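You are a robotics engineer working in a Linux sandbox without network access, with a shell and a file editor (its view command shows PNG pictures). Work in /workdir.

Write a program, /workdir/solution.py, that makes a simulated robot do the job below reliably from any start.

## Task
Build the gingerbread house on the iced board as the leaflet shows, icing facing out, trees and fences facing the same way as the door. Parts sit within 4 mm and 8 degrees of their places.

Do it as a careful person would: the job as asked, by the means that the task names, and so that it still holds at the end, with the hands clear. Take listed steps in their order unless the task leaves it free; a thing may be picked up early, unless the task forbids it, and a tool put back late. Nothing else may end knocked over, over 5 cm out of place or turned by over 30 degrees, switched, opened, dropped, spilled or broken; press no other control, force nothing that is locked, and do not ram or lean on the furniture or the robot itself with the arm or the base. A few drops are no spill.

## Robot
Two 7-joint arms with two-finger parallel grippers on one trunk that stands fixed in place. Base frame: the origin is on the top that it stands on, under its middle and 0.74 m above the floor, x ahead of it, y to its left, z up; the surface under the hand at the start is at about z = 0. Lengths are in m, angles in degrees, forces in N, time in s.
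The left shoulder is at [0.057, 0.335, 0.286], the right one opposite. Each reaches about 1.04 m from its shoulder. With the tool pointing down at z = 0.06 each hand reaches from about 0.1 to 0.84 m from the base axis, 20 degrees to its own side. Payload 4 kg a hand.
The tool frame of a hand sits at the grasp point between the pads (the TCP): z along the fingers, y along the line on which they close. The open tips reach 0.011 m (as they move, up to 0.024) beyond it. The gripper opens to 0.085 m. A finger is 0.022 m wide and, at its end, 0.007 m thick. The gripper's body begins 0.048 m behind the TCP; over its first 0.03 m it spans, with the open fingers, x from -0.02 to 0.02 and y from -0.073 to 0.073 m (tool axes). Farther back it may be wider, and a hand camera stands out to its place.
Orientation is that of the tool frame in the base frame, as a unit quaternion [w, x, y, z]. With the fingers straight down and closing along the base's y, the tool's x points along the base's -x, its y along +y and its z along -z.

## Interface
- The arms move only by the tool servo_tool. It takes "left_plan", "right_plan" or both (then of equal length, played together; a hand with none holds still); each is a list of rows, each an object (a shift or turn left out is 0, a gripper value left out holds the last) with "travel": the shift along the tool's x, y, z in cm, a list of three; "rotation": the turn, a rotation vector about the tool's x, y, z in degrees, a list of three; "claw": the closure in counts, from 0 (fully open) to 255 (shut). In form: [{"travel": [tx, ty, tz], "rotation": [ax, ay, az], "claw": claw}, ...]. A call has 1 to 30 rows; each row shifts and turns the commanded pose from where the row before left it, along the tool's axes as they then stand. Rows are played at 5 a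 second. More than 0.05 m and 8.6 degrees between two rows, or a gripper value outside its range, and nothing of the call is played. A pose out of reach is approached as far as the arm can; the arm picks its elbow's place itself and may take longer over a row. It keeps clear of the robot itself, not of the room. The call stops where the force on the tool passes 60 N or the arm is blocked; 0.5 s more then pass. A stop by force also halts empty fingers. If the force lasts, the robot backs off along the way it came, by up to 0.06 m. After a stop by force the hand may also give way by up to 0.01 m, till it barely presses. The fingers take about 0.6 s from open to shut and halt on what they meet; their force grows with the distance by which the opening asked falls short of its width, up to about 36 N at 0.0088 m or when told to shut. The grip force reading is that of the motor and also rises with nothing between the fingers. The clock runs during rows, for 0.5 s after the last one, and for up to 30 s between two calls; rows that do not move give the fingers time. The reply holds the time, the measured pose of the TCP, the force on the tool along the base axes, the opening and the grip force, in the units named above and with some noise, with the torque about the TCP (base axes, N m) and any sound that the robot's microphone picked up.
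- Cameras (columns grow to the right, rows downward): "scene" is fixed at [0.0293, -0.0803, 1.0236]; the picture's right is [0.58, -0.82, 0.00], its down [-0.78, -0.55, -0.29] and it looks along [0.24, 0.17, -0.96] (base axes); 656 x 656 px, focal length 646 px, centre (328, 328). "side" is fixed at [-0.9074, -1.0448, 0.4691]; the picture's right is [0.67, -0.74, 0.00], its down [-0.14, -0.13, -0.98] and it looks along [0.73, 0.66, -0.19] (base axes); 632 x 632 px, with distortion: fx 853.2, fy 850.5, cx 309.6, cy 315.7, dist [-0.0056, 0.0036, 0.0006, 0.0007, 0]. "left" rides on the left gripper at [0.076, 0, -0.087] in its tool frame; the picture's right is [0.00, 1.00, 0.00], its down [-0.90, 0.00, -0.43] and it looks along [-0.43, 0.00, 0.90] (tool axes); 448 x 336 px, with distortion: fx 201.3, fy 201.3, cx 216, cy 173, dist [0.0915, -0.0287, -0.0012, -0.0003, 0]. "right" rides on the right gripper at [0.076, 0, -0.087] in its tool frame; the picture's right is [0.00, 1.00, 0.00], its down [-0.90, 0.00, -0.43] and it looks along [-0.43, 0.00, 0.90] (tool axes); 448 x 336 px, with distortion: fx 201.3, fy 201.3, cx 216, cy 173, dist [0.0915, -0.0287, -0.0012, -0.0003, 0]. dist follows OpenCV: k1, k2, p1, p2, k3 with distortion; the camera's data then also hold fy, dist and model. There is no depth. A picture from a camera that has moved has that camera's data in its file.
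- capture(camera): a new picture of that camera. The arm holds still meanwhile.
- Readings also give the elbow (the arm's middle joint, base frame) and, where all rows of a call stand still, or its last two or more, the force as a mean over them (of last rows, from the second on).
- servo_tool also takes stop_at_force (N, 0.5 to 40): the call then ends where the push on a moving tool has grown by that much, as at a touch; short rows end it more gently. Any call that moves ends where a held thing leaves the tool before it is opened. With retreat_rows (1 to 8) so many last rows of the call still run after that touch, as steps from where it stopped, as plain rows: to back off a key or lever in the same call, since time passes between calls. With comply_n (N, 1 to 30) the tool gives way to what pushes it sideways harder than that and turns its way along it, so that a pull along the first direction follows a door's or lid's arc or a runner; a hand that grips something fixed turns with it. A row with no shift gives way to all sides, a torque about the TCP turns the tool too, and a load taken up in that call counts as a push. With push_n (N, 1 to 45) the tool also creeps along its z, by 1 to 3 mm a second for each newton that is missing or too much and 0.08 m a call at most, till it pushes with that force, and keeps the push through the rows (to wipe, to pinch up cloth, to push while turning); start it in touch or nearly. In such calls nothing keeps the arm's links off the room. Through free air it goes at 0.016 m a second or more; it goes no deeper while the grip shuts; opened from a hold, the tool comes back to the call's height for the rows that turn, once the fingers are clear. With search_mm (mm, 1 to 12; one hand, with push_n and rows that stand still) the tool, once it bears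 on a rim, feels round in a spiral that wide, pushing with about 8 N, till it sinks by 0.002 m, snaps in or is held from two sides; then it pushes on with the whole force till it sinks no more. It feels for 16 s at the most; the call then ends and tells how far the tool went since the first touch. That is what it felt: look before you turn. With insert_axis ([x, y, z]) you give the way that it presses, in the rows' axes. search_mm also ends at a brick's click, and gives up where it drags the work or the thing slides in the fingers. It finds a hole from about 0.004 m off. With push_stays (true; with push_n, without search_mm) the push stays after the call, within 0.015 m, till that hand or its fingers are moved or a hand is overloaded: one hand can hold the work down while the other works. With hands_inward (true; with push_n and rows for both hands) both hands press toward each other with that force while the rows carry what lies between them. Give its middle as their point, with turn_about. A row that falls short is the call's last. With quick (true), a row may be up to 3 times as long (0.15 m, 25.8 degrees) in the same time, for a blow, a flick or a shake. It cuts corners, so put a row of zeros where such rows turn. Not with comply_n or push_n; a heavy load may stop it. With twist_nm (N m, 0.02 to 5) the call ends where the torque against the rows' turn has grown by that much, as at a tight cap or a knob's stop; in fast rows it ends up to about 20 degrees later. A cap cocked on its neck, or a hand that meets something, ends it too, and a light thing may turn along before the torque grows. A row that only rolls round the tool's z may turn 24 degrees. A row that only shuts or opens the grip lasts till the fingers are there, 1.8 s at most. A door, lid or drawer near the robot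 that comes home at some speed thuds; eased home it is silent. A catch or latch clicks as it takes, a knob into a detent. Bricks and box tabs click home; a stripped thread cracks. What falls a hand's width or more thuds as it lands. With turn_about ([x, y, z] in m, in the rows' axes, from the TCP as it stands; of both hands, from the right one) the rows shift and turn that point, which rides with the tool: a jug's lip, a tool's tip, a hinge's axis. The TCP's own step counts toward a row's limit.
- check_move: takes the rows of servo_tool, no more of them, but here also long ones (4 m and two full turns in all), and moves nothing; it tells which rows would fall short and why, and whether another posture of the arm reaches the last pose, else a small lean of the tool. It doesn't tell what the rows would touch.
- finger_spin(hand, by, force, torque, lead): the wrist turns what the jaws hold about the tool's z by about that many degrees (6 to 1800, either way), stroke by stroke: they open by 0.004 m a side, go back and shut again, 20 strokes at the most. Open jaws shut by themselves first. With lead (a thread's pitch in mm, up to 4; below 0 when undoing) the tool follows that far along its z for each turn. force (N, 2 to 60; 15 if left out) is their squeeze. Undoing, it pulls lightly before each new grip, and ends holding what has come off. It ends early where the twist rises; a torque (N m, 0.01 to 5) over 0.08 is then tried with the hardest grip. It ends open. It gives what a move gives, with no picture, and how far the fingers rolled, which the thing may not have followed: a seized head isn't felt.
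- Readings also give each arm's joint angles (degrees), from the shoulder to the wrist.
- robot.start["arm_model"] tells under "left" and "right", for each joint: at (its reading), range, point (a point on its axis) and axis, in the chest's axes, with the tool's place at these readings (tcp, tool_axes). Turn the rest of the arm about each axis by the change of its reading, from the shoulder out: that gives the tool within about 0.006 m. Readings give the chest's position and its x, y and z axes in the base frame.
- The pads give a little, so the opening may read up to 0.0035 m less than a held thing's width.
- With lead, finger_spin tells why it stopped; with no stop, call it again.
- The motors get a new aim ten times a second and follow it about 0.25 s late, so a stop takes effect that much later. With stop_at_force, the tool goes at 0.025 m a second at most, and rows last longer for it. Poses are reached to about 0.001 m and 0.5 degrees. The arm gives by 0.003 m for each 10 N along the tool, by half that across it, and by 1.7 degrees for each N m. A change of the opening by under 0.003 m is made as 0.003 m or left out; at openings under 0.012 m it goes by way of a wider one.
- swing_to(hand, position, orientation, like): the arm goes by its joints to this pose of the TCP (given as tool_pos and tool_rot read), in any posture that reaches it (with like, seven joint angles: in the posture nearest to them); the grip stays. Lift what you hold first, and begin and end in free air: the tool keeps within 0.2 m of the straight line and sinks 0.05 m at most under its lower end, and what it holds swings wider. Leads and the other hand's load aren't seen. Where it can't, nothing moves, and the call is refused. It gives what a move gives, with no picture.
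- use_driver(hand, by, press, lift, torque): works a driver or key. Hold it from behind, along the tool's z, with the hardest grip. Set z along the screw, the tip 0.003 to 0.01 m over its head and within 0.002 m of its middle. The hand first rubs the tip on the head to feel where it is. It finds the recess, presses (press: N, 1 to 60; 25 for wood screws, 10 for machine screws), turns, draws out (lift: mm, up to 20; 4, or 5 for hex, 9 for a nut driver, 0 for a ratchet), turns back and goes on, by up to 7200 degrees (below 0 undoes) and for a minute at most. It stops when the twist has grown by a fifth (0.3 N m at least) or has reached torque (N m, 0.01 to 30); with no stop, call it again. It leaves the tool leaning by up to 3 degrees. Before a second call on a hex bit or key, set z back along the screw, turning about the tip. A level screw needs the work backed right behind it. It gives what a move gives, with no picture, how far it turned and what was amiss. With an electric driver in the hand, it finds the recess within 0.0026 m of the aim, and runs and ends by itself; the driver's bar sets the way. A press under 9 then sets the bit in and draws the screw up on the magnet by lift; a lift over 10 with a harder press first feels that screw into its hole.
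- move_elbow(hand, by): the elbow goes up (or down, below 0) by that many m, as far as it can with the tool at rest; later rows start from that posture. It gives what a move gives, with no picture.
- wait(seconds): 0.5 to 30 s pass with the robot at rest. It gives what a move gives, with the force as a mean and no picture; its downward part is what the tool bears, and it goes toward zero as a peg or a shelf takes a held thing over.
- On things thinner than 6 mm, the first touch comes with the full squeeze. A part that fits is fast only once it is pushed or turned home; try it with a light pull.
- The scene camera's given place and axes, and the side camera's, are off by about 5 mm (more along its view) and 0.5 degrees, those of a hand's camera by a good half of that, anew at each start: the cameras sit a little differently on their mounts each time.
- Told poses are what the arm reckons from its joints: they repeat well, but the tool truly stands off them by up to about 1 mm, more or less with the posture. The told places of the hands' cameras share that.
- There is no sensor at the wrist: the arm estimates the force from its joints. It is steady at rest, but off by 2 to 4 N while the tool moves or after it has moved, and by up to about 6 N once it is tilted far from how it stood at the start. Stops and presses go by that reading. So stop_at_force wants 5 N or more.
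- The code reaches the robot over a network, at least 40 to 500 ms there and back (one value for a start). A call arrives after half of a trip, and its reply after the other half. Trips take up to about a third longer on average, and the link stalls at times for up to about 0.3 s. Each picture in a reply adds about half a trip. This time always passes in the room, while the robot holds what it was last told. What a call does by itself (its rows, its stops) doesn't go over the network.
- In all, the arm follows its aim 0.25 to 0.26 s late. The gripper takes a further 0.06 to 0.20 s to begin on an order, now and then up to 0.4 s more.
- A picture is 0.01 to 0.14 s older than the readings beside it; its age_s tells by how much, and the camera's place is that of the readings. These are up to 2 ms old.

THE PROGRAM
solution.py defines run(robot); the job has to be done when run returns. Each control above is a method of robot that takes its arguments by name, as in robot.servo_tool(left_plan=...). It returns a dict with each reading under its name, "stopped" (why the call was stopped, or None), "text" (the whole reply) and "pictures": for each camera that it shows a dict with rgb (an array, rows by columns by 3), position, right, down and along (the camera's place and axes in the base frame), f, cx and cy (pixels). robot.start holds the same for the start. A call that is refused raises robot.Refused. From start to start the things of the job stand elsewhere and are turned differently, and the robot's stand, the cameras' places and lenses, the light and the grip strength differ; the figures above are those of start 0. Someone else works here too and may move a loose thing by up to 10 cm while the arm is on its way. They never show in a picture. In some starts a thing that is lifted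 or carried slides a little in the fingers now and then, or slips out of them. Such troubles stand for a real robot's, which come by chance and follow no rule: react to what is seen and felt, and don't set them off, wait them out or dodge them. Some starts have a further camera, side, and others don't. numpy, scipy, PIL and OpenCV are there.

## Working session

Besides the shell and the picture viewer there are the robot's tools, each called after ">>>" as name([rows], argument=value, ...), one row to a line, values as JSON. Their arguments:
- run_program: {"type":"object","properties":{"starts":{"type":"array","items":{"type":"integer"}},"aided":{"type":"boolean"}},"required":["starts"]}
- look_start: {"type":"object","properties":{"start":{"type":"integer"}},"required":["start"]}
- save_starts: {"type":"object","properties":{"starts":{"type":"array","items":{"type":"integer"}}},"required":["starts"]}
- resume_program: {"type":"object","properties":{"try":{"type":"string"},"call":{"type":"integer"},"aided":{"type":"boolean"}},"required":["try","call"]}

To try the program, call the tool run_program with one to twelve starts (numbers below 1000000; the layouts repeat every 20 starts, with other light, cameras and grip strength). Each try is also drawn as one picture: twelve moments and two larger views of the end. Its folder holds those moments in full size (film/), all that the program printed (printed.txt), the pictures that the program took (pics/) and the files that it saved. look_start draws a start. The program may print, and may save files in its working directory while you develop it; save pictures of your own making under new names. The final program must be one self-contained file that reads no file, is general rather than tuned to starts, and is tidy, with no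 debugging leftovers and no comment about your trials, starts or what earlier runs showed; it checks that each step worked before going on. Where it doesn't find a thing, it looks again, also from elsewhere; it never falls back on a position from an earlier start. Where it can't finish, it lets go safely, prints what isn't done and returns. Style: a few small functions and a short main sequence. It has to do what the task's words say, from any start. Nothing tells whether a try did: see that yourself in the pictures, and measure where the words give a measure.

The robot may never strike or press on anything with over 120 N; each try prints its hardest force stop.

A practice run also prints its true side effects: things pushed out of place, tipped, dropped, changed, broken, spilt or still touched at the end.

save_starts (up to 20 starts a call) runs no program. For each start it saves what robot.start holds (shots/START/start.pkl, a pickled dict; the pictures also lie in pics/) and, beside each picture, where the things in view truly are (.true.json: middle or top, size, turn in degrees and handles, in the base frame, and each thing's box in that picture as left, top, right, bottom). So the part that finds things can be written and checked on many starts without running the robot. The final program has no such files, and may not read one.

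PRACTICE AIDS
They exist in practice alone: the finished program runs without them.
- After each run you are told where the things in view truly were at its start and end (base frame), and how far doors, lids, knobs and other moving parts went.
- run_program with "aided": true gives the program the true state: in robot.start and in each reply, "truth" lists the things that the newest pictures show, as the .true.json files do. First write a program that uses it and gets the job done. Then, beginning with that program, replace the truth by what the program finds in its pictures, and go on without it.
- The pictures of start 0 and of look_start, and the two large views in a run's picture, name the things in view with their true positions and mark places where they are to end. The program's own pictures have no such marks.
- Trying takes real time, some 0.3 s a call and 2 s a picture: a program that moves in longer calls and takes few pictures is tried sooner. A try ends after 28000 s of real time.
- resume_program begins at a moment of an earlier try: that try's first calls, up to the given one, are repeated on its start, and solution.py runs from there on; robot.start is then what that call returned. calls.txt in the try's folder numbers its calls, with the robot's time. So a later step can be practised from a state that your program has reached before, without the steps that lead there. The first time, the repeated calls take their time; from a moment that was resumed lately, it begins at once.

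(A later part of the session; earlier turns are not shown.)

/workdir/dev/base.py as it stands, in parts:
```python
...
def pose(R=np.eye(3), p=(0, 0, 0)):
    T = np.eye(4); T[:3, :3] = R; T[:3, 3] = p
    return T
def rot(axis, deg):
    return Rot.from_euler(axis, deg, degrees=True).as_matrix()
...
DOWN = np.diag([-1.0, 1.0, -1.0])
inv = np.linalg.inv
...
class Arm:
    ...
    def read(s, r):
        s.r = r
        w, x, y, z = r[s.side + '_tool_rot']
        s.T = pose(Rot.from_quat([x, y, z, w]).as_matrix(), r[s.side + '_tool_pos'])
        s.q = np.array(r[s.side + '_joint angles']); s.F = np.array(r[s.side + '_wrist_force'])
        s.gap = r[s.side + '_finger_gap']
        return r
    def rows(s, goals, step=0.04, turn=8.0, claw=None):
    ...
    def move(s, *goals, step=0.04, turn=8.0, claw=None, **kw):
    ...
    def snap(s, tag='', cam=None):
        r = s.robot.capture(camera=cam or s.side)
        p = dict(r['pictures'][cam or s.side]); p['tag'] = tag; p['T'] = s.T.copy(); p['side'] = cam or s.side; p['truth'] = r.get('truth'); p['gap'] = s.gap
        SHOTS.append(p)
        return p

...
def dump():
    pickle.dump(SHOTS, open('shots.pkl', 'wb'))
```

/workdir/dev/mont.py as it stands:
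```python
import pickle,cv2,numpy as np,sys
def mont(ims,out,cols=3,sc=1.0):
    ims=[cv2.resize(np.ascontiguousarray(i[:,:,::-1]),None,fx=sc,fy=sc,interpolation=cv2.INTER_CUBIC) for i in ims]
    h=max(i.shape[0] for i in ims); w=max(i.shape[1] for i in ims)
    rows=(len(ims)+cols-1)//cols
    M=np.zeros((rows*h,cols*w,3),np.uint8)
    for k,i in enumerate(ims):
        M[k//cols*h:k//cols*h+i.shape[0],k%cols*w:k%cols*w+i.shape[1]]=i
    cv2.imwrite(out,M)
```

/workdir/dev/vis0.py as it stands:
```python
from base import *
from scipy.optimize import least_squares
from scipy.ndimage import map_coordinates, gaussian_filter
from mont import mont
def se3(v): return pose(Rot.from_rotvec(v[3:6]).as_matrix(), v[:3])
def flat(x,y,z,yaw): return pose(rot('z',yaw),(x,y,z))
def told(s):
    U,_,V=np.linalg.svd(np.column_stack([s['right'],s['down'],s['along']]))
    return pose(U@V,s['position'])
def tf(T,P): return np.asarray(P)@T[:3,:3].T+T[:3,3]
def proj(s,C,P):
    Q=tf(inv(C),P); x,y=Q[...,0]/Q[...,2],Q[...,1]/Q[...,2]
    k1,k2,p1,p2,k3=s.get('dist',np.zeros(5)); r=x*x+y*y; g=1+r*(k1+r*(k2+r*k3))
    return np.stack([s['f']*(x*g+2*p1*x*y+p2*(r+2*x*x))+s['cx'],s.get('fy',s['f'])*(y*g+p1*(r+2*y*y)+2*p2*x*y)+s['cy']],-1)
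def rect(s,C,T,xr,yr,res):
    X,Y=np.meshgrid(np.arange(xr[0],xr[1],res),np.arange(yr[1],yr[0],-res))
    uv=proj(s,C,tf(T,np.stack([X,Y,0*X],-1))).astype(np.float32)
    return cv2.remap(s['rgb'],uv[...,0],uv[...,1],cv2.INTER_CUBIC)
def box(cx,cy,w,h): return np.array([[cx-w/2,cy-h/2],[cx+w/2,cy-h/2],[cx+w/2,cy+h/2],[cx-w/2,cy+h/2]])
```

View /workdir/v/a.png

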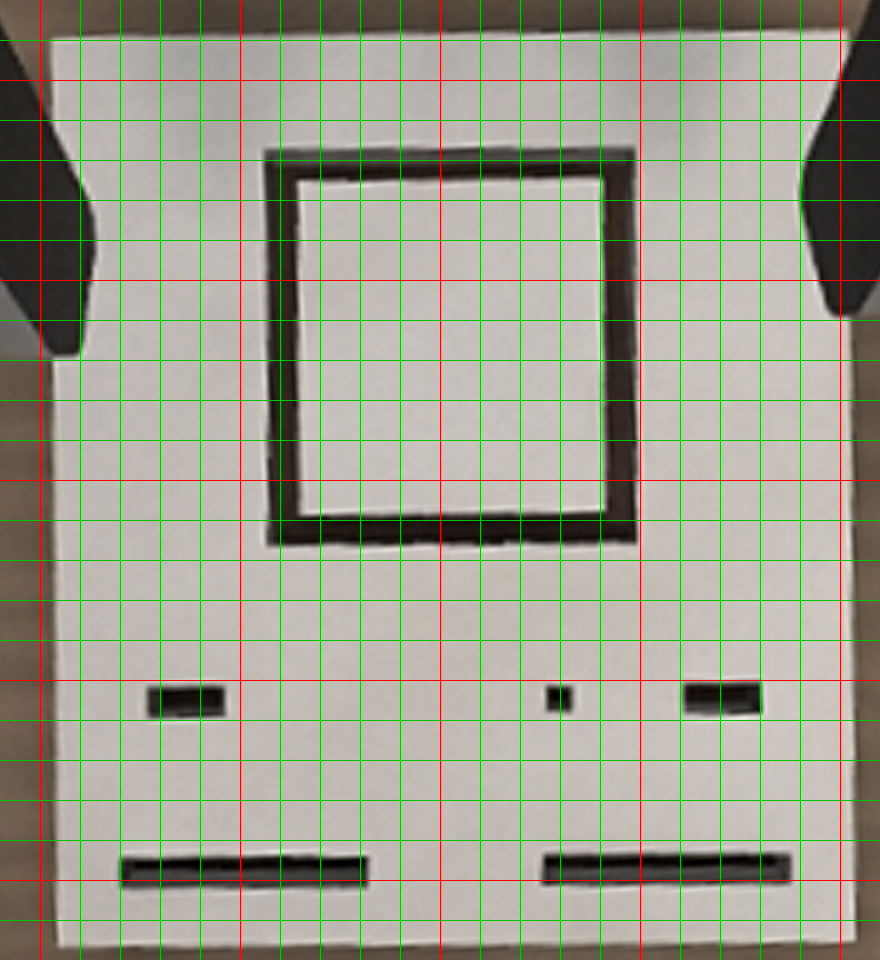

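```bash
cd /workdir/dev; cat >> vis0.py <<'EOF'
def samples(poly, step, closed=True, margin=0.0015):
    """points along a polygon: (points, tangents)"""
    P,D=[],[]
    n=len(poly)
    for i in range(n if closed else n-1):
        a,b=np.array(poly[i],float),np.array(poly[(i+1)%n],float); L=np.linalg.norm(b-a)
        k=max(1,int(round((L-2*margin)/step)))
        for t in (np.arange(k)+.5)/k:
            P.append(a+(b-a)/L*(margin+t*(L-2*margin))); D.append((b-a)/L)
    return np.array(P),np.array(D)
def edge_find(img,uv,n,rng,sign=1):
    """strongest fall of img along n within rng px; returns offset,strength,inside,outside"""
    t=np.arange(-rng-2,rng+2.01,.25)
    pts=uv[:,None]+t[None,:,None]*n[:,None]
    v=map_coordinates(img,[pts[...,1],pts[...,0]],order=1,mode='nearest')
    g=-(v[:,8:]-v[:,:-8])*sign
    tt=t[4:-4]; k=np.argmax(g[:,4:-4],1)+4; i=np.arange(len(k))
    w=np.clip(g[i[:,None],k[:,None]+np.arange(-4,5)]-.5*g[i,k][:,None],0,None)
    off=(w*tt[k[:,None]+np.arange(-4,5)]).sum(1)/(w.sum(1)+1e-9)
    return off,g[i,k],v[i,np.clip(k+4-8,0,len(t)-1)],v[i,np.clip(k+4+8,0,len(t)-1)]
EOF
cat > ba.py <<'EOF'
from vis0 import *
import sys
S=pickle.load(open('../runs/004_start0/shots.pkl','rb'))
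V=[s for s in S if s['tag']=='board']
gam=float(sys.argv[1])
G0=np.array([[0,.034,.091,.097],[0,.034,.076,.082],[-.066,-.053,.019,.0075],[.066,-.053,.019,.0075],[.026,-.053,.0065,.0065],[-.052,-.095,.061,.0075],[.052,-.095,.061,.0075],[0,0,.196,.224]])
white_in=[0,1,0,0,0,0,0,1]
def model(G):
    P,D=[],[]
    for g,g0,w in zip(G,G0,white_in):
        p,d=samples(box(0,0,g0[2],g0[3]),.004,margin=.002)
        p=p/g0[2:]*g[2:]+g[:2]
        P.append(p); D.append(d*(1 if w else -1))
    P=np.vstack(P);D=np.vstack(D)
    return np.c_[P,0*P[:,0]],np.c_[D[:,1],-D[:,0],0*P[:,0]],np.c_[D,0*P[:,0]]
def unpack(x):
    B=flat(x[0],x[1],x[2],x[3]); M={'left':se3(x[4:10]),'right':se3(x[10:16])}
    G=np.vstack([x[16:44].reshape(7,4),[0,0,x[44],x[45]]]); return B,M,G,x[46:].reshape(-1,6)
x=np.r_[.346,.009,.018,-93,np.zeros(12),G0[:7].ravel(),.196,.224,np.zeros(6*len(V))]
for it,rng in enumerate((12,8,4,3,2,2,2)):
    B,M,G,O=unpack(x); P,N,D=model(G); obs=[]
    for s,o in zip(V,O):
        C=told(s)@se3(o)@M[s['side']]
        img=(s['rgb'].astype(float)/255).min(2)**gam
        uv=proj(s,C,tf(B,P)); d=proj(s,C,tf(B,P+1e-4*D))-uv; d/=np.linalg.norm(d,axis=1)[:,None]
        n=np.c_[d[:,1],-d[:,0]]; n*=np.sign(((proj(s,C,tf(B,P+1e-4*N))-uv)*n).sum(1))[:,None]
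        off,st,a,b=edge_find(img,uv,n,rng)
        ok=(st>.12)&(uv>5).all(1)&(uv[:,0]<443)&(uv[:,1]<331)
        obs.append((ok,uv+off[:,None]*n,n))
    def res(x):
        B,M,G,O=unpack(x); P=tf(B,model(G)[0]); r=[]
        for s,(ok,q,n),o in zip(V,obs,O):
            r.append(((proj(s,told(s)@se3(o)@M[s['side']],P[ok])-q[ok])*n[ok]).sum(1))
        pr=np.r_[(x[16:44]-G0[:7].ravel())*(3000 if it<3 else 10),(x[44:46]-G0[7,2:])*(3000 if it<3 else 10),(O*(1e4 if it<3 else 1)*np.array([1e3]*3+[500]*3)*.3).ravel()]
        return np.r_[np.concatenate(r),pr]
    r=least_squares(res,x,loss='cauchy',f_scale=max(.3,rng/6),x_scale='jac',max_nfev=8); x=r.x
    print(it,np.median(abs(r.fun)))
B,M,G,O=unpack(x)
np.set_printoptions(suppress=True,precision=2)
print(x[:3]*1000,x[3]); print(x[4:7]*1000,np.degrees(x[7:10])); print(x[10:13]*1000,np.degrees(x[13:16])); print(G*1000)
print('per view',(O[:,:3]*1000).std(0),np.degrees(O[:,3:]).std(0))
pickle.dump(M,open('M0.pkl','wb'))
EOF
time python3 ba.py 2.2; python3 ba.py 1.0
```

```text
0 0.20318788296383142
1 0.19923886124512552
2 0.19112928285884734
3 0.07483789715423378
4 0.06968263453256207
5 0.06424935739386872
6 0.06409285196635776
[346.66   8.82  18.86] -92.63516999814578
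[2.06 2.14 3.58] [-0.11  0.14  0.05]
[1.49 0.56 0.62] [ 0.14 -0.15 -0.19]
[[  0.01  34.94  90.85  97.78]
 [  0.01  34.88  74.88  81.9 ]
 [-65.88 -51.94  19.33   7.93]
 [ 65.88 -51.97  19.28   7.93]
 [ 25.97 -51.94   6.69   6.77]
 [-51.9  -93.84  61.33   7.95]
 [ 51.89 -93.83  61.26   7.95]
 [  0.     0.   195.63 223.59]]
per view [0.2  0.27 0.15] [0.06 0.04 0.02]
0 0.20951992787968143
1 0.20872913762415846
2 0.2011388328361239
3 0.08384014921256776
4 0.07632932916957633
5 0.07530706564502895
6 0.07534223496913214
[346.71   8.78  18.83] -92.65541092356226
[2.06 2.2  3.29] [-0.1   0.13  0.07]
[1.54 0.59 0.42] [ 0.15 -0.16 -0.18]
[[  0.    35.01  90.56  97.46]
 [ -0.01  34.91  75.44  82.49]
 [-65.98 -52.07  18.91   7.51]
 [ 65.98 -52.08  18.88   7.52]
 [ 25.99 -52.07   6.26   6.33]
 [-51.99 -94.01  61.05   7.61]
 [ 51.96 -94.    60.98   7.61]
 [  0.     0.   196.15 224.16]]
per view [0.22 0.27 0.14] [0.06 0.04 0.02]
real	0m31.392s
user	0m35.513s
sys	0m0.399s
```

```bash
cd /workdir/dev; cat > face.py <<'EOF'
from vis0 import *
S=pickle.load(open('../runs/004_start0/shots.pkl','rb')); M=pickle.load(open('M0.pkl','rb'))
def face(i,c,yaw,xr,yr,res,off=-.0035,up=True):
    s=S[i]; T=flat(c[0]+.0005,c[1],c[2]+.0008,yaw)
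    if up: T=T@pose(rot('x',90),(0,off,0))
    im=rect(s,told(s)@M[s['side']],T,xr,yr,res)
    im=(255*(im/255.)**.7).astype(np.uint8); g=im.copy()
    for k in range(-100,121,10):
        u=int(round((k/1000-xr[0])/res)); v=int(round((yr[1]-k/1000)/res))
        col=(0,255,255) if k%50 else (0,0,255)
        cv2.line(g,(u,0),(u,2000),col,1); cv2.line(g,(0,v),(2000,v),col,1)
    return cv2.addWeighted(im,.6,g,.4,0)
if __name__=='__main__':
  R=((-.07,.07),(0,.11),.0002)
  mont([face(12,(.467,.25,.006),-86,*R),face(23,(.458,.39,.006),-86,*R),
   face(50,(.387,-.238,.006),-115,(-.044,.044),(0,.075),.000125),face(50,(.311,-.26,.006),-115,(-.044,.044),(0,.07),.000125)],'../v/a.png',2)
EOF
python3 face.py
```

```text
(no output)
```

View /workdir/v/a.png

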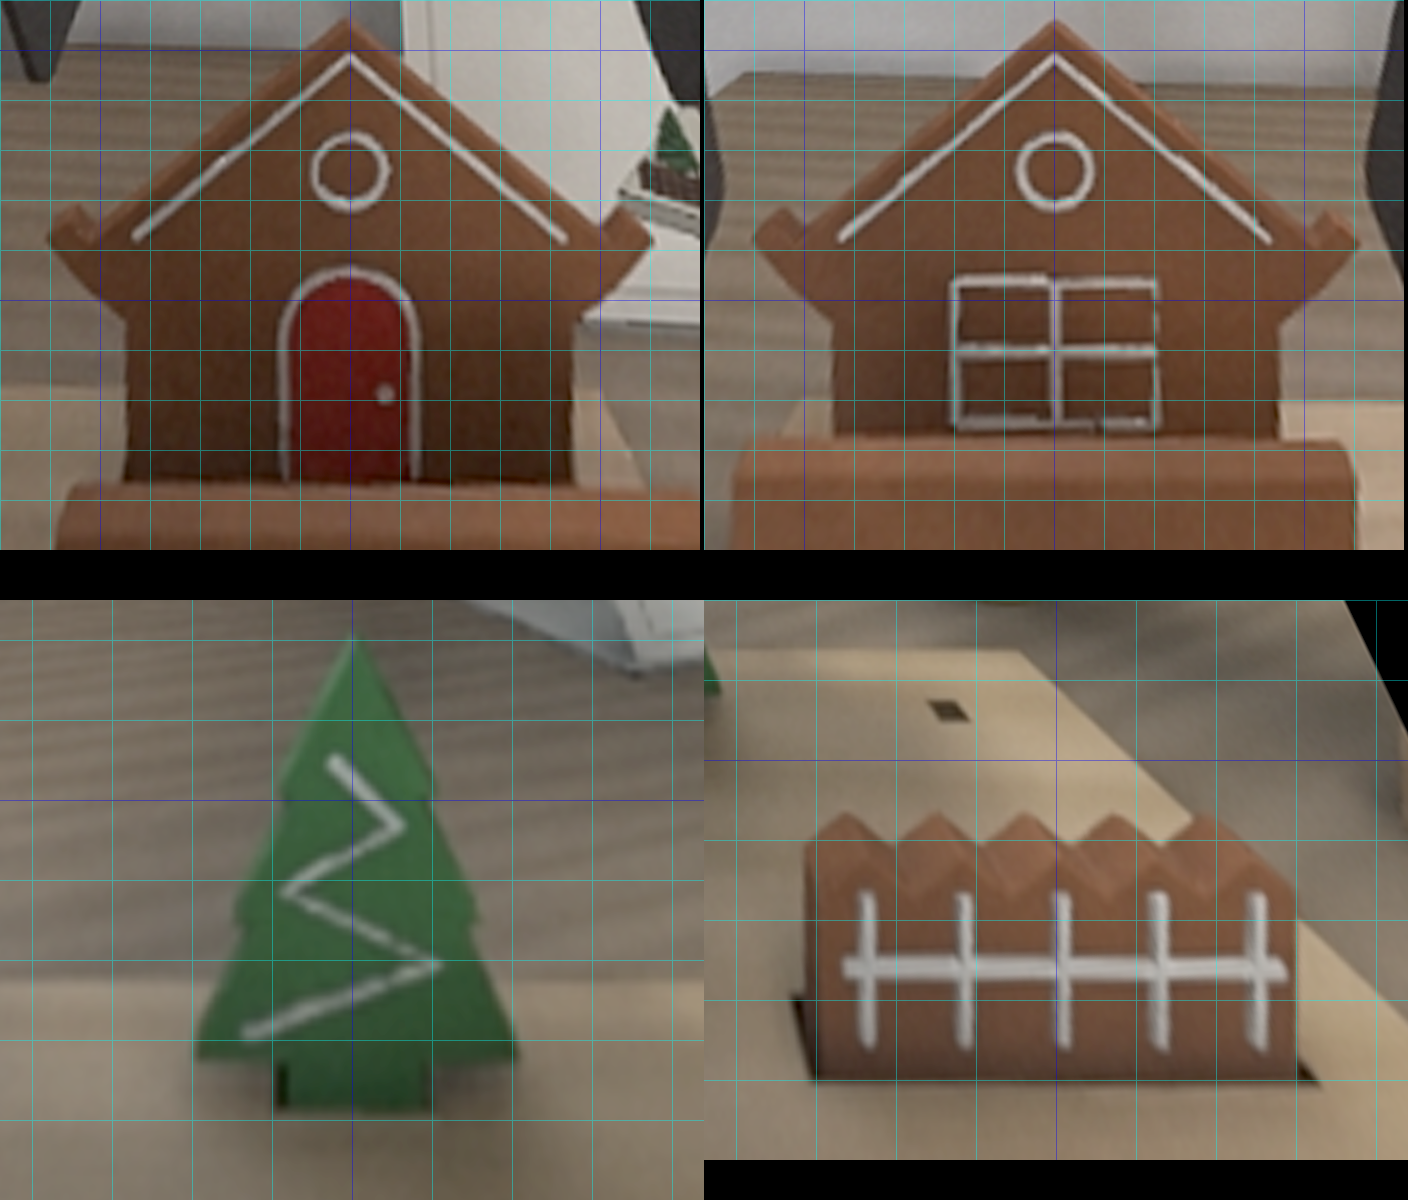

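```bash
cd /workdir/dev; cat > e3.py <<'EOF'
def P(A, r, T0):
    A.read(r); e = inv(T0) @ A.T
    return '%.1f %s %s F%s' % (r['time'], (e[:3, 3] * 1000).round(1), np.degrees(Rot.from_matrix(e[:3, :3]).as_rotvec()).round(2), A.F)
def quat(T):
    x, y, z, w = Rot.from_matrix(T[:3, :3]).as_quat(); return [w, x, y, z]
def run(robot):
    L, R = Arm(robot, 'left'), Arm(robot, 'right')
    r = robot.capture(camera='left'); print([k for k in r], r['text'][:200])
    r = robot.swing_to(hand='right', position=[0.25, -0.55, 0.3], orientation=quat(pose(DOWN)), like=[-45, 15, 0, 100, 0, 65, 135]); R.read(r); print(r['text'])
    T0 = pose(rot('z', 90) @ DOWN, [0.35, 0.0, 0.15])
    print(robot.check_move(left_plan=L.rows([T0], 5, 170))['text'])
    T0 = pose(rot('z', -90) @ DOWN, [0.35, 0.0, 0.15])
    r = robot.swing_to(hand='left', position=T0[:3, 3].tolist(), orientation=quat(T0), like=[-45, 30, 0, 100, 0, 50, 135]); print(P(L, r, T0), L.q, r['stopped'])
    for i in range(4): print('wait', P(L, robot.wait(seconds=0.5), T0))
    for i in range(3): print('zero', P(L, robot.servo_tool(left_plan=[{}]), T0))
    for ax in range(3):
        for d in (.02, .02, .02, .02, -.02, -.02, -.02, -.02, .1, -.1):
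            t = [0, 0, 0]; t[ax] = d
            print('step', t, P(L, robot.servo_tool(left_plan=[{'travel': t}]), T0))
    for d in (.2, .2, .2, -.2, -.2, -.2):
        print('yaw', d, P(L, robot.servo_tool(left_plan=[{'rotation': [0, 0, d]}]), T0))
    for k in range(2):
        for d in (.2, -.2):
            print('z', d, P(L, robot.servo_tool(left_plan=[{'travel': [0, 0, d]}] * 10), T0))
            for i in range(2): print('wait', P(L, robot.wait(seconds=0.5), T0))
    for k in range(6):
        print('z', P(L, robot.servo_tool(left_plan=[{'travel': [0, 0, .2]}] * 2), T0))
    L.move(pose(rot('z', -90) @ DOWN, [0.25, 0.0, 0.25]))
    T1 = pose(rot('z', -90) @ DOWN, [0.16, 0.03, 0.05])
    L.move(T1 @ pose(p=(0, 0, -.1)), T1, claw=255)
    r = robot.servo_tool(left_plan=[{'travel': [0, 0, .3]}] * 20, stop_at_force=5); print(P(L, r, T1), r['stopped'], r['text'])
    for i in range(2): print('wait', P(L, robot.wait(seconds=0.5), T1))
    for i in range(2): print('zero', P(L, robot.servo_tool(left_plan=[{}]), T1))
    for i in range(6): print('push', P(L, robot.servo_tool(left_plan=[{'travel': [0, 0, .05]}, {}, {}]), T1))
    L.move(T1 @ pose(p=(0, 0, -.15)), claw=0)
    R.snap('scene', 'scene'); R.snap('side', 'side'); dump()
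EOF
cat base.py e3.py > ../solution.py
```

```text
(no output)
```

>>> run_program(starts=[0])

```text
start 0: the program ran to its end; ended at 84 s after 81 calls; force stops 0; side effects: none; picture: runs/005_start0/film.png
truly, at the start (base frame, m): iced board middle [0.346, 0.009, 0.009], turned -93.0 degrees; door gable middle [0.467, 0.25, 0.059], turned -86.0 degrees; window gable middle [0.458, 0.39, 0.059], turned -86.0 degrees; gingerbread wall middle [0.399, 0.386, 0.038], turned -86.0 degrees; biscuit tree middle [0.42, -0.17, 0.041], turned -115.0 degrees; biscuit fence middle [0.353, -0.169, 0.025], turned -115.0 degrees; gingerbread wall middle [0.407, 0.246, 0.038], turned -86.0 degrees; biscuit tree middle [0.387, -0.238, 0.041], turned -115.0 degrees; biscuit fence middle [0.311, -0.26, 0.025], turned -115.0 degrees; red lollipop middle [0.184, -0.1, 0.008], turned 176.0 degrees; roof slab middle [0.218, 0.361, 0.012], turned -126.0 degrees; roof slab middle [0.193, 0.206, 0.012], turned -164.0 degrees; biscuit chimney middle [0.487, -0.165, 0.019], turned -147.0 degrees; gingerbread leaflet middle [0.629, 0.02, 0.133], turned -90.0 degrees; biscuit rack middle [0.433, 0.318, 0.009], turned -86.0 degrees; biscuit rack middle [0.359, -0.227, 0.009], turned -115.0 degrees
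truly, at the end (base frame, m): iced board middle [0.346, 0.009, 0.009], turned -93.0 degrees; door gable middle [0.467, 0.25, 0.059], turned -86.0 degrees; window gable middle [0.458, 0.39, 0.059], turned -86.0 degrees; gingerbread wall middle [0.399, 0.386, 0.038], turned -86.0 degrees; biscuit tree middle [0.42, -0.17, 0.041], turned -115.0 degrees; biscuit fence middle [0.353, -0.169, 0.025], turned -115.0 degrees; gingerbread wall middle [0.407, 0.246, 0.038], turned -86.0 degrees; biscuit tree middle [0.387, -0.238, 0.041], turned -115.0 degrees; biscuit fence middle [0.311, -0.26, 0.025], turned -115.0 degrees; red lollipop middle [0.184, -0.1, 0.008], turned 176.0 degrees; roof slab middle [0.218, 0.361, 0.012], turned -126.0 degrees; roof slab middle [0.193, 0.206, 0.012], turned -164.0 degrees; biscuit chimney middle [0.487, -0.165, 0.019], turned -147.0 degrees; piston rod middle [0.275, -0.49, 0.05], turned -90.0 degrees; star disc middle [0.275, -0.418, 0.033], turned -90.0 degrees; clear barrel middle [0.415, -0.49, 0.05], turned -90.0 degrees
6] [-0.16 -0.    0.  ] F[-0.1 -1.9 -3.1]
z 61.9 [-0.4  0.2 11.6] [-0.16 -0.    0.  ] F[ 0.6 -1.2 -2.4]
z 62.9 [-0.2  0.5 16.2] [-0.16 -0.    0.  ] F[-0.5 -1.4 -3.4]
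z 63.8 [ 0.2 -0.2 20.5] [-0.16 -0.    0.  ] F[-1.  -1.4 -3.8]
z 64.8 [ 0.3 -0.3 24. ] [-0.16 -0.    0.  ] F[-0.9 -0.9 -3.4]
left t=66.1 err [-0.1  0.8 -0.9] [-0.24 -0.08  0.  ] q [  8.7  42.7 -89.8 100.7  43.5  82.  164.1] F [ 1.2 -1.4 -0.5] gap 0.0853 []
left t=68.8 err [-0.8 -1.2 -0.3] [ 0.16  0.   -0.16] q [ 28.2  50.7 -66.  128.6  67.   50.1 130.2] F [ 0.   1.2 -2.1] gap 0.0 []
71.5 [-0.5 -0.8 26.3] [ 0.16  0.   -0.16] F[ 0.5 -1.5  0.3] stopped in row 11 (left hand): the force on the tool changed by as much as was asked; the commanded pose now lies on the row's line, as far along as the tool got time: 71.5
left_tool_pos: [0.1592, 0.0295, 0.0237]
left_tool_rot: [-0.001, 0.706, 0.708, -0.001]
left_wrist_force: [0.5, -1.5, 0.3]
left_ft_torque: [0.29, 0.07, 0.12]
left_finger_gap: 0.0
left_finger_force: 29.1
left_joint angles: [30.7, 53.6, -61.7, 129.5, 72.9, 47.7, 125.9]
left_elbow: [0.353, 0.1669, 0.54]
right_tool_pos: [0.2502, -0.5502, 0.3005]
right_tool_rot: [0.0, 0.001, 1.0, 0.002]
right_wrist_force: [0.5, 0.6, 1.0]
right_ft_torque: [-0.16, 0.13, 0.02]
right_finger_gap: 0.0853
right_finger_force: 0.0
right_joint angles: [63.9, -44.8, 62.8, 110.3, 38.7, 93.1, 172.6]
right_elbow: [-0.06, -0.5969, 0.588]
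left joints allow a turn about the tool's z of: [50.0, -360.0]
chest position: [-0.0, 0.0001, 0.2858]
chest axes: [[1.0, 0.0, 0.0], [0.0, 1.0, 0.0], [0.0, 0.0, 1.0]]
stopped in row 11 (left hand): the force on the tool changed by as much as was asked; the commanded pose now lies on the row's line, as far along as the tool got
wait 72.5 [-0.6 -0.7 26.3] [ 0.16  0.   -0.16] F[ 0.5 -1.8  0. ]
wait 73.6 [-0.6 -0.7 26.3] [ 0.16  0.   -0.16] F[ 0.6 -1.8 -0.1]
zero 75.1 [ 0.2 -1.3 26.1] [ 0.16  0.   -0.16] F[ 0.9 -1.9 -0.1]
zero 75.8 [ 0.2 -1.2 26.1] [ 0.16  0.   -0.16] F[ 1.  -1.9 -0.1]
push 77.0 [ 0.2 -1.3 26.1] [ 0.16  0.   -0.16] F[ 0.9 -1.5  2.6]
push 78.1 [ 0.2 -1.3 26.1] [ 0.16  0.   -0.16] F[ 0.9 -1.4  2.7]
push 79.2 [ 0.2 -1.3 26.1] [ 0.16  0.   -0.16] F[ 0.8 -0.8  5.6]
push 80.4 [ 0.2 -1.3 26.1] [ 0.16  0.   -0.16] F[ 0.8 -0.8  5.6]
push 81.5 [ 0.2 -1.3 26.1] [ 0.16  0.   -0.16] F[ 0.8 -0.4  8.4]
push 82.7 [ 0.2 -1.3 26.1] [ 0.16  0.   -0.16] F[ 0.8 -0.5  8.4]
left t=84.2 err [ 0.1 -0.3  3.5] [ 0.08 -0.24  0.  ] q [ 13.4  38.5 -88.7 117.3  42.1  68.  149.7] F [ 1.4 -1.7 -0.7] gap 0.0853 []
```

```bash
cd /workdir; cat $(ls -d runs/* | tail -1)/printed.txt
```

```text
['stopped', 'text', 'taken', 'pictures'] taken
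time: 5.0
left_tool_pos: [0.4776, 0.2588, 0.2978]
left_tool_rot: [0.0, 0.0, 1.0, 0.0]
left_wrist_force: [-0.1, 0.0, 0.0]
left_ft_torque: [-0.02, -0.02, -0.01]
left_finger_gap: 0.0853
left_finger_force: 0.1
left_joint angles: [-30.1, 28.0, -61.7, 87.1, 24.8, 79.8, 146.7]
left_elbow: [0.2222, 0.434, 0.6599]
right_tool_pos: [0.25, -0.5502, 0.3001]
right_tool_rot: [0.003, 0.001, 1.0, -0.001]
right_wrist_force: [-0.1, 0.8, 1.3]
right_ft_torque: [-0.28, 0.11, 0.11]
right_finger_gap: 0.0853
right_finger_force: 0.0
right_joint angles: [63.6, -44.7, 62.4, 110.7, 38.8, 92.8, 172.5]
right_elbow: [-0.0621, -0.596, 0.5891]
chest position: [-0.0, 0.0001, 0.2858]
chest axes: [[1.0, 0.0, 0.0], [0.0, 1.0, 0.0], [0.0, 0.0, 1.0]]
every row is in reach
7.4 [-0.5 -0.5 -0.3] [-0.16 -0.    0.16] F[ 1.  -0.6 -2. ] [  7.8  50.1 -72.8 100.1  51.2  70.4 175.4] None
wait 8.5 [-0.2 -0.4 -0.2] [-0.16 -0.    0.  ] F[ 1.1 -0.6 -1.8]
wait 9.5 [-0.2 -0.3 -0.2] [-0.16 -0.    0.  ] F[ 1.  -0.6 -1.8]
wait 10.6 [-0.2 -0.3 -0.2] [-0.16 -0.    0.  ] F[ 1.  -0.6 -1.8]
wait 11.6 [-0.2 -0.3 -0.2] [-0.16 -0.    0.  ] F[ 1.  -0.6 -1.8]
zero 12.3 [-0.2 -0.4 -0.2] [-0.16 -0.    0.  ] F[ 0.9 -0.6 -1.8]
zero 13.1 [-0.2 -0.3 -0.2] [-0.16 -0.    0.  ] F[ 1.  -0.6 -1.8]
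zero 13.8 [-0.2 -0.4 -0.2] [-0.16 -0.    0.  ] F[ 1.  -0.7 -1.9]
step [0.02, 0, 0] 14.6 [ 0.  -0.3 -0.1] [-0.16 -0.    0.  ] F[ 0.8 -1.1 -1.5]
step [0.02, 0, 0] 15.3 [ 0.  -0.3 -0.1] [-0.08 -0.08  0.  ] F[ 1.2 -1.6 -2.1]
step [0.02, 0, 0] 16.1 [ 0.4 -0.5  0.3] [-0.16 -0.    0.  ] F[ 1.3 -1.6 -2.2]
step [0.02, 0, 0] 16.8 [ 0.3 -0.4  0.3] [-0.16 -0.    0.  ] F[ 1.3 -1.6 -2.2]
step [-0.02, 0, 0] 17.5 [ 0.3 -0.5  0.3] [-0.16 -0.    0.  ] F[ 1.2 -1.6 -2.2]
step [-0.02, 0, 0] 18.3 [ 0.3 -0.5  0.3] [-0.16 -0.    0.  ] F[ 1.3 -1.6 -2.2]
step [-0.02, 0, 0] 19.0 [ 0.3 -0.4  0.3] [-0.16 -0.    0.  ] F[ 1.3 -1.6 -2.2]
step [-0.02, 0, 0] 19.8 [ 0.3 -0.4  0.3] [-0.16 -0.    0.  ] F[ 1.3 -1.6 -2.2]
step [0.1, 0, 0] 20.5 [ 0.3 -0.4  0.3] [-0.16 -0.    0.  ] F[ 1.3 -1.6 -2.2]
step [-0.1, 0, 0] 21.3 [ 0.3 -0.5  0.3] [-0.16 -0.    0.  ] F[ 1.2 -1.6 -2.2]
step [0, 0.02, 0] 22.0 [ 0.3 -0.4  0.3] [-0.16 -0.    0.  ] F[ 1.3 -1.6 -2.2]
step [0, 0.02, 0] 22.7 [ 0.3 -0.5  0.3] [-0.16 -0.    0.  ] F[ 1.2 -1.6 -2.2]
step [0, 0.02, 0] 23.5 [0.2 0.7 0.2] [-0.16 -0.    0.  ] F[ 1.  -1.4 -2.1]
step [0, 0.02, 0] 24.2 [0.1 0.6 0. ] [-0.16 -0.    0.  ] F[ 1.2 -1.4 -2.1]
step [0, -0.02, 0] 25.0 [0.1 0.6 0. ] [-0.16 -0.    0.  ] F[ 1.2 -1.5 -2. ]
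step [0, -0.02, 0] 25.7 [0.1 0.6 0.1] [-0.16 -0.    0.  ] F[ 1.2 -1.4 -2.1]
step [0, -0.02, 0] 26.5 [0.1 0.6 0.1] [-0.16 -0.    0.  ] F[ 1.2 -1.4 -2.1]
step [0, -0.02, 0] 27.2 [0.1 0.6 0. ] [-0.16 -0.    0.  ] F[ 1.1 -1.4 -2.1]
step [0, 0.1, 0] 27.9 [0.1 0.6 0. ] [-0.16 -0.    0.  ] F[ 1.1 -1.4 -2.1]
step [0, -0.1, 0] 28.7 [0.1 0.6 0.1] [-0.16 -0.    0.  ] F[ 1.2 -1.4 -2.1]
step [0, 0, 0.02] 29.4 [0.1 0.6 0.1] [-0.16 -0.    0.  ] F[ 1.2 -1.3 -2.1]
step [0, 0, 0.02] 30.2 [0.1 0.6 0. ] [-0.16 -0.    0.  ] F[ 1.2 -1.3 -2.1]
step [0, 0, 0.02] 30.9 [0.1 0.6 0. ] [-0.16 -0.    0.  ] F[ 1.2 -1.4 -2.1]
step [0, 0, 0.02] 31.6 [0.1 0.4 1.5] [-0.16 -0.    0.  ] F[ 0.6 -1.5 -2.3]
step [0, 0, -0.02] 32.4 [-0.   0.5  1.4] [-0.16 -0.    0.  ] F[ 0.6 -1.5 -2.3]
step [0, 0, -0.02] 33.1 [0.1 0.6 0. ] [-0.16 -0.    0.  ] F[ 1.2 -1.4 -2.1]
step [0, 0, -0.02] 33.9 [0.1 0.6 0.1] [-0.16 -0.    0.  ] F[ 1.2 -1.5 -2.2]
step [0, 0, -0.02] 34.6 [0.1 0.6 0.1] [-0.16 -0.    0.  ] F[ 1.2 -1.5 -2.1]
step [0, 0, 0.1] 35.4 [-0.   0.5  1.2] [-0.16 -0.    0.  ] F[ 1.1 -1.6 -1.9]
step [0, 0, -0.1] 36.1 [0.1 0.7 0.3] [-0.16 -0.    0.  ] F[ 1.  -0.9 -1.7]
yaw 0.2 36.9 [0.1 0.6 0.4] [-0.16 -0.    0.  ] F[ 0.9 -1.  -1.7]
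yaw 0.2 37.6 [0.1 0.6 0.3] [-0.16 -0.    0.49] F[ 0.8 -1.1 -1.5]
yaw 0.2 38.4 [0.1 0.6 0.4] [-0.16 -0.    0.49] F[ 0.7 -1.1 -1.5]
yaw -0.2 39.1 [0.1 0.6 0.4] [-0.16 -0.    0.49] F[ 0.7 -1.1 -1.6]
yaw -0.2 39.8 [0.2 0.6 0.6] [-0.16 -0.    0.  ] F[ 0.3 -1.4 -1.7]
yaw -0.2 40.6 [0.1 0.6 0.4] [-0.16 -0.    0.  ] F[ 0.4 -1.4 -1.7]
z 0.2 43.1 [ 0.  -0.4 20. ] [-0.16 -0.    0.  ] F[ 0.2 -1.7 -1.5]
wait 44.2 [ 0.  -0.1 19.6] [-0.16 -0.    0.  ] F[ 0.2 -1.6 -1.6]
wait 45.2 [ 0.  -0.2 19.7] [-0.16 -0.    0.  ] F[ 0.2 -1.7 -1.6]
z -0.2 47.8 [ 0.3 -0.1  0. ] [-0.16 -0.    0.  ] F[-0.1 -0.9 -1.7]
wait 48.8 [ 0.3 -0.2  0.1] [-0.16 -0.    0.  ] F[-0.1 -0.9 -1.7]
wait 49.8 [ 0.3 -0.2  0.1] [-0.16 -0.    0.  ] F[-0.1 -0.8 -1.7]
z 0.2 52.4 [-0.1 -0.1 19.8] [-0.16 -0.    0.  ] F[-0.2 -0.6 -2.2]
wait 53.4 [-0.2 -0.1 19.6] [-0.16 -0.    0.  ] F[-0.2 -0.6 -2.2]
wait 54.5 [-0.2 -0.1 19.6] [-0.16 -0.    0.  ] F[-0.2 -0.6 -2.2]
z -0.2 57.0 [-0.   0.3 -0.8] [-0.16 -0.    0.  ] F[ 0.7 -1.7 -3.9]
wait 58.1 [-0.   0.1 -0.4] [-0.16 -0.    0.  ] F[ 0.8 -1.7 -3.9]
wait 59.1 [-0.   0.1 -0.5] [-0.16 -0.    0.  ] F[ 0.7 -1.8 -3.8]
z 60.1 [-0.2  0.   3.7] [-0.16 -0.    0.  ] F[ 0.3 -1.9 -3.5]
z 61.0 [-0.2  0.   7.6] [-0.16 -0.    0.  ] F[-0.1 -1.9 -3.1]
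z 61.9 [-0.4  0.2 11.6] [-0.16 -0.    0.  ] F[ 0.6 -1.2 -2.4]
z 62.9 [-0.2  0.5 16.2] [-0.16 -0.    0.  ] F[-0.5 -1.4 -3.4]
z 63.8 [ 0.2 -0.2 20.5] [-0.16 -0.    0.  ] F[-1.  -1.4 -3.8]
z 64.8 [ 0.3 -0.3 24. ] [-0.16 -0.    0.  ] F[-0.9 -0.9 -3.4]
left t=66.1 err [-0.1  0.8 -0.9] [-0.24 -0.08  0.  ] q [  8.7  42.7 -89.8 100.7  43.5  82.  164.1] F [ 1.2 -1.4 -0.5] gap 0.0853 []
left t=68.8 err [-0.8 -1.2 -0.3] [ 0.16  0.   -0.16] q [ 28.2  50.7 -66.  128.6  67.   50.1 130.2] F [ 0.   1.2 -2.1] gap 0.0 []
71.5 [-0.5 -0.8 26.3] [ 0.16  0.   -0.16] F[ 0.5 -1.5  0.3] stopped in row 11 (left hand): the force on the tool changed by as much as was asked; the commanded pose now lies on the row's line, as far along as the tool got time: 71.5
left_tool_pos: [0.1592, 0.0295, 0.0237]
left_tool_rot: [-0.001, 0.706, 0.708, -0.001]
left_wrist_force: [0.5, -1.5, 0.3]
left_ft_torque: [0.29, 0.07, 0.12]
left_finger_gap: 0.0
left_finger_force: 29.1
left_joint angles: [30.7, 53.6, -61.7, 129.5, 72.9, 47.7, 125.9]
left_elbow: [0.353, 0.1669, 0.54]
right_tool_pos: [0.2502, -0.5502, 0.3005]
right_tool_rot: [0.0, 0.001, 1.0, 0.002]
right_wrist_force: [0.5, 0.6, 1.0]
right_ft_torque: [-0.16, 0.13, 0.02]
right_finger_gap: 0.0853
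right_finger_force: 0.0
right_joint angles: [63.9, -44.8, 62.8, 110.3, 38.7, 93.1, 172.6]
right_elbow: [-0.06, -0.5969, 0.588]
left joints allow a turn about the tool's z of: [50.0, -360.0]
chest position: [-0.0, 0.0001, 0.2858]
chest axes: [[1.0, 0.0, 0.0], [0.0, 1.0, 0.0], [0.0, 0.0, 1.0]]
stopped in row 11 (left hand): the force on the tool changed by as much as was asked; the commanded pose now lies on the row's line, as far along as the tool got
wait 72.5 [-0.6 -0.7 26.3] [ 0.16  0.   -0.16] F[ 0.5 -1.8  0. ]
wait 73.6 [-0.6 -0.7 26.3] [ 0.16  0.   -0.16] F[ 0.6 -1.8 -0.1]
zero 75.1 [ 0.2 -1.3 26.1] [ 0.16  0.   -0.16] F[ 0.9 -1.9 -0.1]
zero 75.8 [ 0.2 -1.2 26.1] [ 0.16  0.   -0.16] F[ 1.  -1.9 -0.1]
push 77.0 [ 0.2 -1.3 26.1] [ 0.16  0.   -0.16] F[ 0.9 -1.5  2.6]
push 78.1 [ 0.2 -1.3 26.1] [ 0.16  0.   -0.16] F[ 0.9 -1.4  2.7]
push 79.2 [ 0.2 -1.3 26.1] [ 0.16  0.   -0.16] F[ 0.8 -0.8  5.6]
push 80.4 [ 0.2 -1.3 26.1] [ 0.16  0.   -0.16] F[ 0.8 -0.8  5.6]
push 81.5 [ 0.2 -1.3 26.1] [ 0.16  0.   -0.16] F[ 0.8 -0.4  8.4]
push 82.7 [ 0.2 -1.3 26.1] [ 0.16  0.   -0.16] F[ 0.8 -0.5  8.4]
left t=84.2 err [ 0.1 -0.3  3.5] [ 0.08 -0.24  0.  ] q [ 13.4  38.5 -88.7 117.3  42.1  68.  149.7] F [ 1.4 -1.7 -0.7] gap 0.0853 []
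```

```bash
cd /workdir/dev; cat > f2.py <<'EOF'
from face import *
mont([face(26,(.193,.206,.007),-164+90,(-.07,.07),(-.04,.04),.0002,up=False),
 face(61,(.487,-.165,.0),-147,(-.035,.035),(-.002,.038),.0001,off=-.011),
 face(63,(.184,-.1,.006),-94,(-.04,.044),(-.02,.02),.00012,up=False),
 face(27,(.218,.361,.0),-126+90,(-.07,.07),(-.01,.04),.0002,off=0),
 face(60,(.487,-.165,.0),-147,(-.035,.035),(-.002,.038),.0001,off=.011),
 face(58,(.487,-.165,.038),-147,(-.035,.035),(-.02,.02),.0001,up=False),
 ],'../v/a.png',2)
EOF
python3 f2.py
cat > col.py <<'EOF'
from vis0 import *
import json
np.set_printoptions(precision=2,suppress=True,linewidth=200)
for i in range(20):
    st=pickle.load(open(f'../shots/{i}/start.pkl','rb')); s=st['pictures']['scene']; C=told(s)
    th=json.load(open(f'../shots/{i}/pics/000_scene.true.json'))['things']
    L=np.log(s['rgb']+4.); 
    def px(t,f):
        l,tp,r,b=t['box']; a=L[max(tp,0):b,max(l,0):r].reshape(-1,3); k=np.argsort(f(a))[::-1]; return a[k]
    uv=lambda a:np.array([a[0]-a[1],a[2]-a[1],a[1]])
    g=lambda n:[t for t in th if t['name']==n]
    a=px(g('iced board')[0],lambda a:a[:,1]); w=np.median(a[:len(a)//3],0)
    P=np.array([[x,y,0] for x in np.arange(.1,.4,.02) for y in np.arange(-.3,.3,.02)]); q=proj(s,C,P).astype(int).clip(0,655); tb=np.median(L[q[:,1],q[:,0]],0)
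    out=[uv(w),uv(tb-w)]
    for n,f,fr in (('door gable',lambda a:a[:,0]-a[:,1],.2),('gingerbread wall',lambda a:a[:,0]-a[:,1],.2),('biscuit tree',lambda a:a[:,1]-a[:,0],.2),('biscuit chimney',lambda a:a[:,0]-a[:,1],.3),('red lollipop',lambda a:a[:,0]-a[:,1],.1)):
        a=px(g(n)[0],f); out.append(uv(np.median(a[:int(len(a)*fr)],0)-w))
    print(i,*out)
EOF
python3 col.py
```

```text
0 [ 0.   -0.03  5.41] [ 0.14 -0.15 -0.65] [ 0.6  -0.41 -1.6 ] [ 0.51 -0.41 -1.48] [-0.54 -0.64 -0.82] [ 0.74 -0.17 -1.13] [ 1.12 -0.27 -1.28]
1 [ 0.03 -0.02  5.3 ] [ 0.15 -0.14 -0.88] [ 0.58 -0.39 -1.64] [ 0.49 -0.36 -1.34] [-0.59 -0.59 -0.87] [ 0.86 -0.19 -2.01] [ 1.17 -0.28 -1.64]
2 [ 0.06 -0.04  5.41] [ 0.16 -0.16 -0.85] [ 0.65 -0.41 -1.7 ] [ 0.53 -0.41 -1.5 ] [-0.53 -0.63 -0.83] [ 0.73 -0.14 -1.12] [ 1.13 -0.25 -1.39]Traceback (most recent call last):
  File "/workdir/dev/col.py", line 16, in <module>
    a=px(g(n)[0],f); out.append(uv(np.median(a[:int(len(a)*fr)],0)-w))
  File "/workdir/dev/col.py", line 9, in px
    l,tp,r,b=t['box']; a=L[max(tp,0):b,max(l,0):r].reshape(-1,3); k=np.argsort(f(a))[::-1]; return a[k]
             ~^^^^^^^
KeyError: 'box'
```

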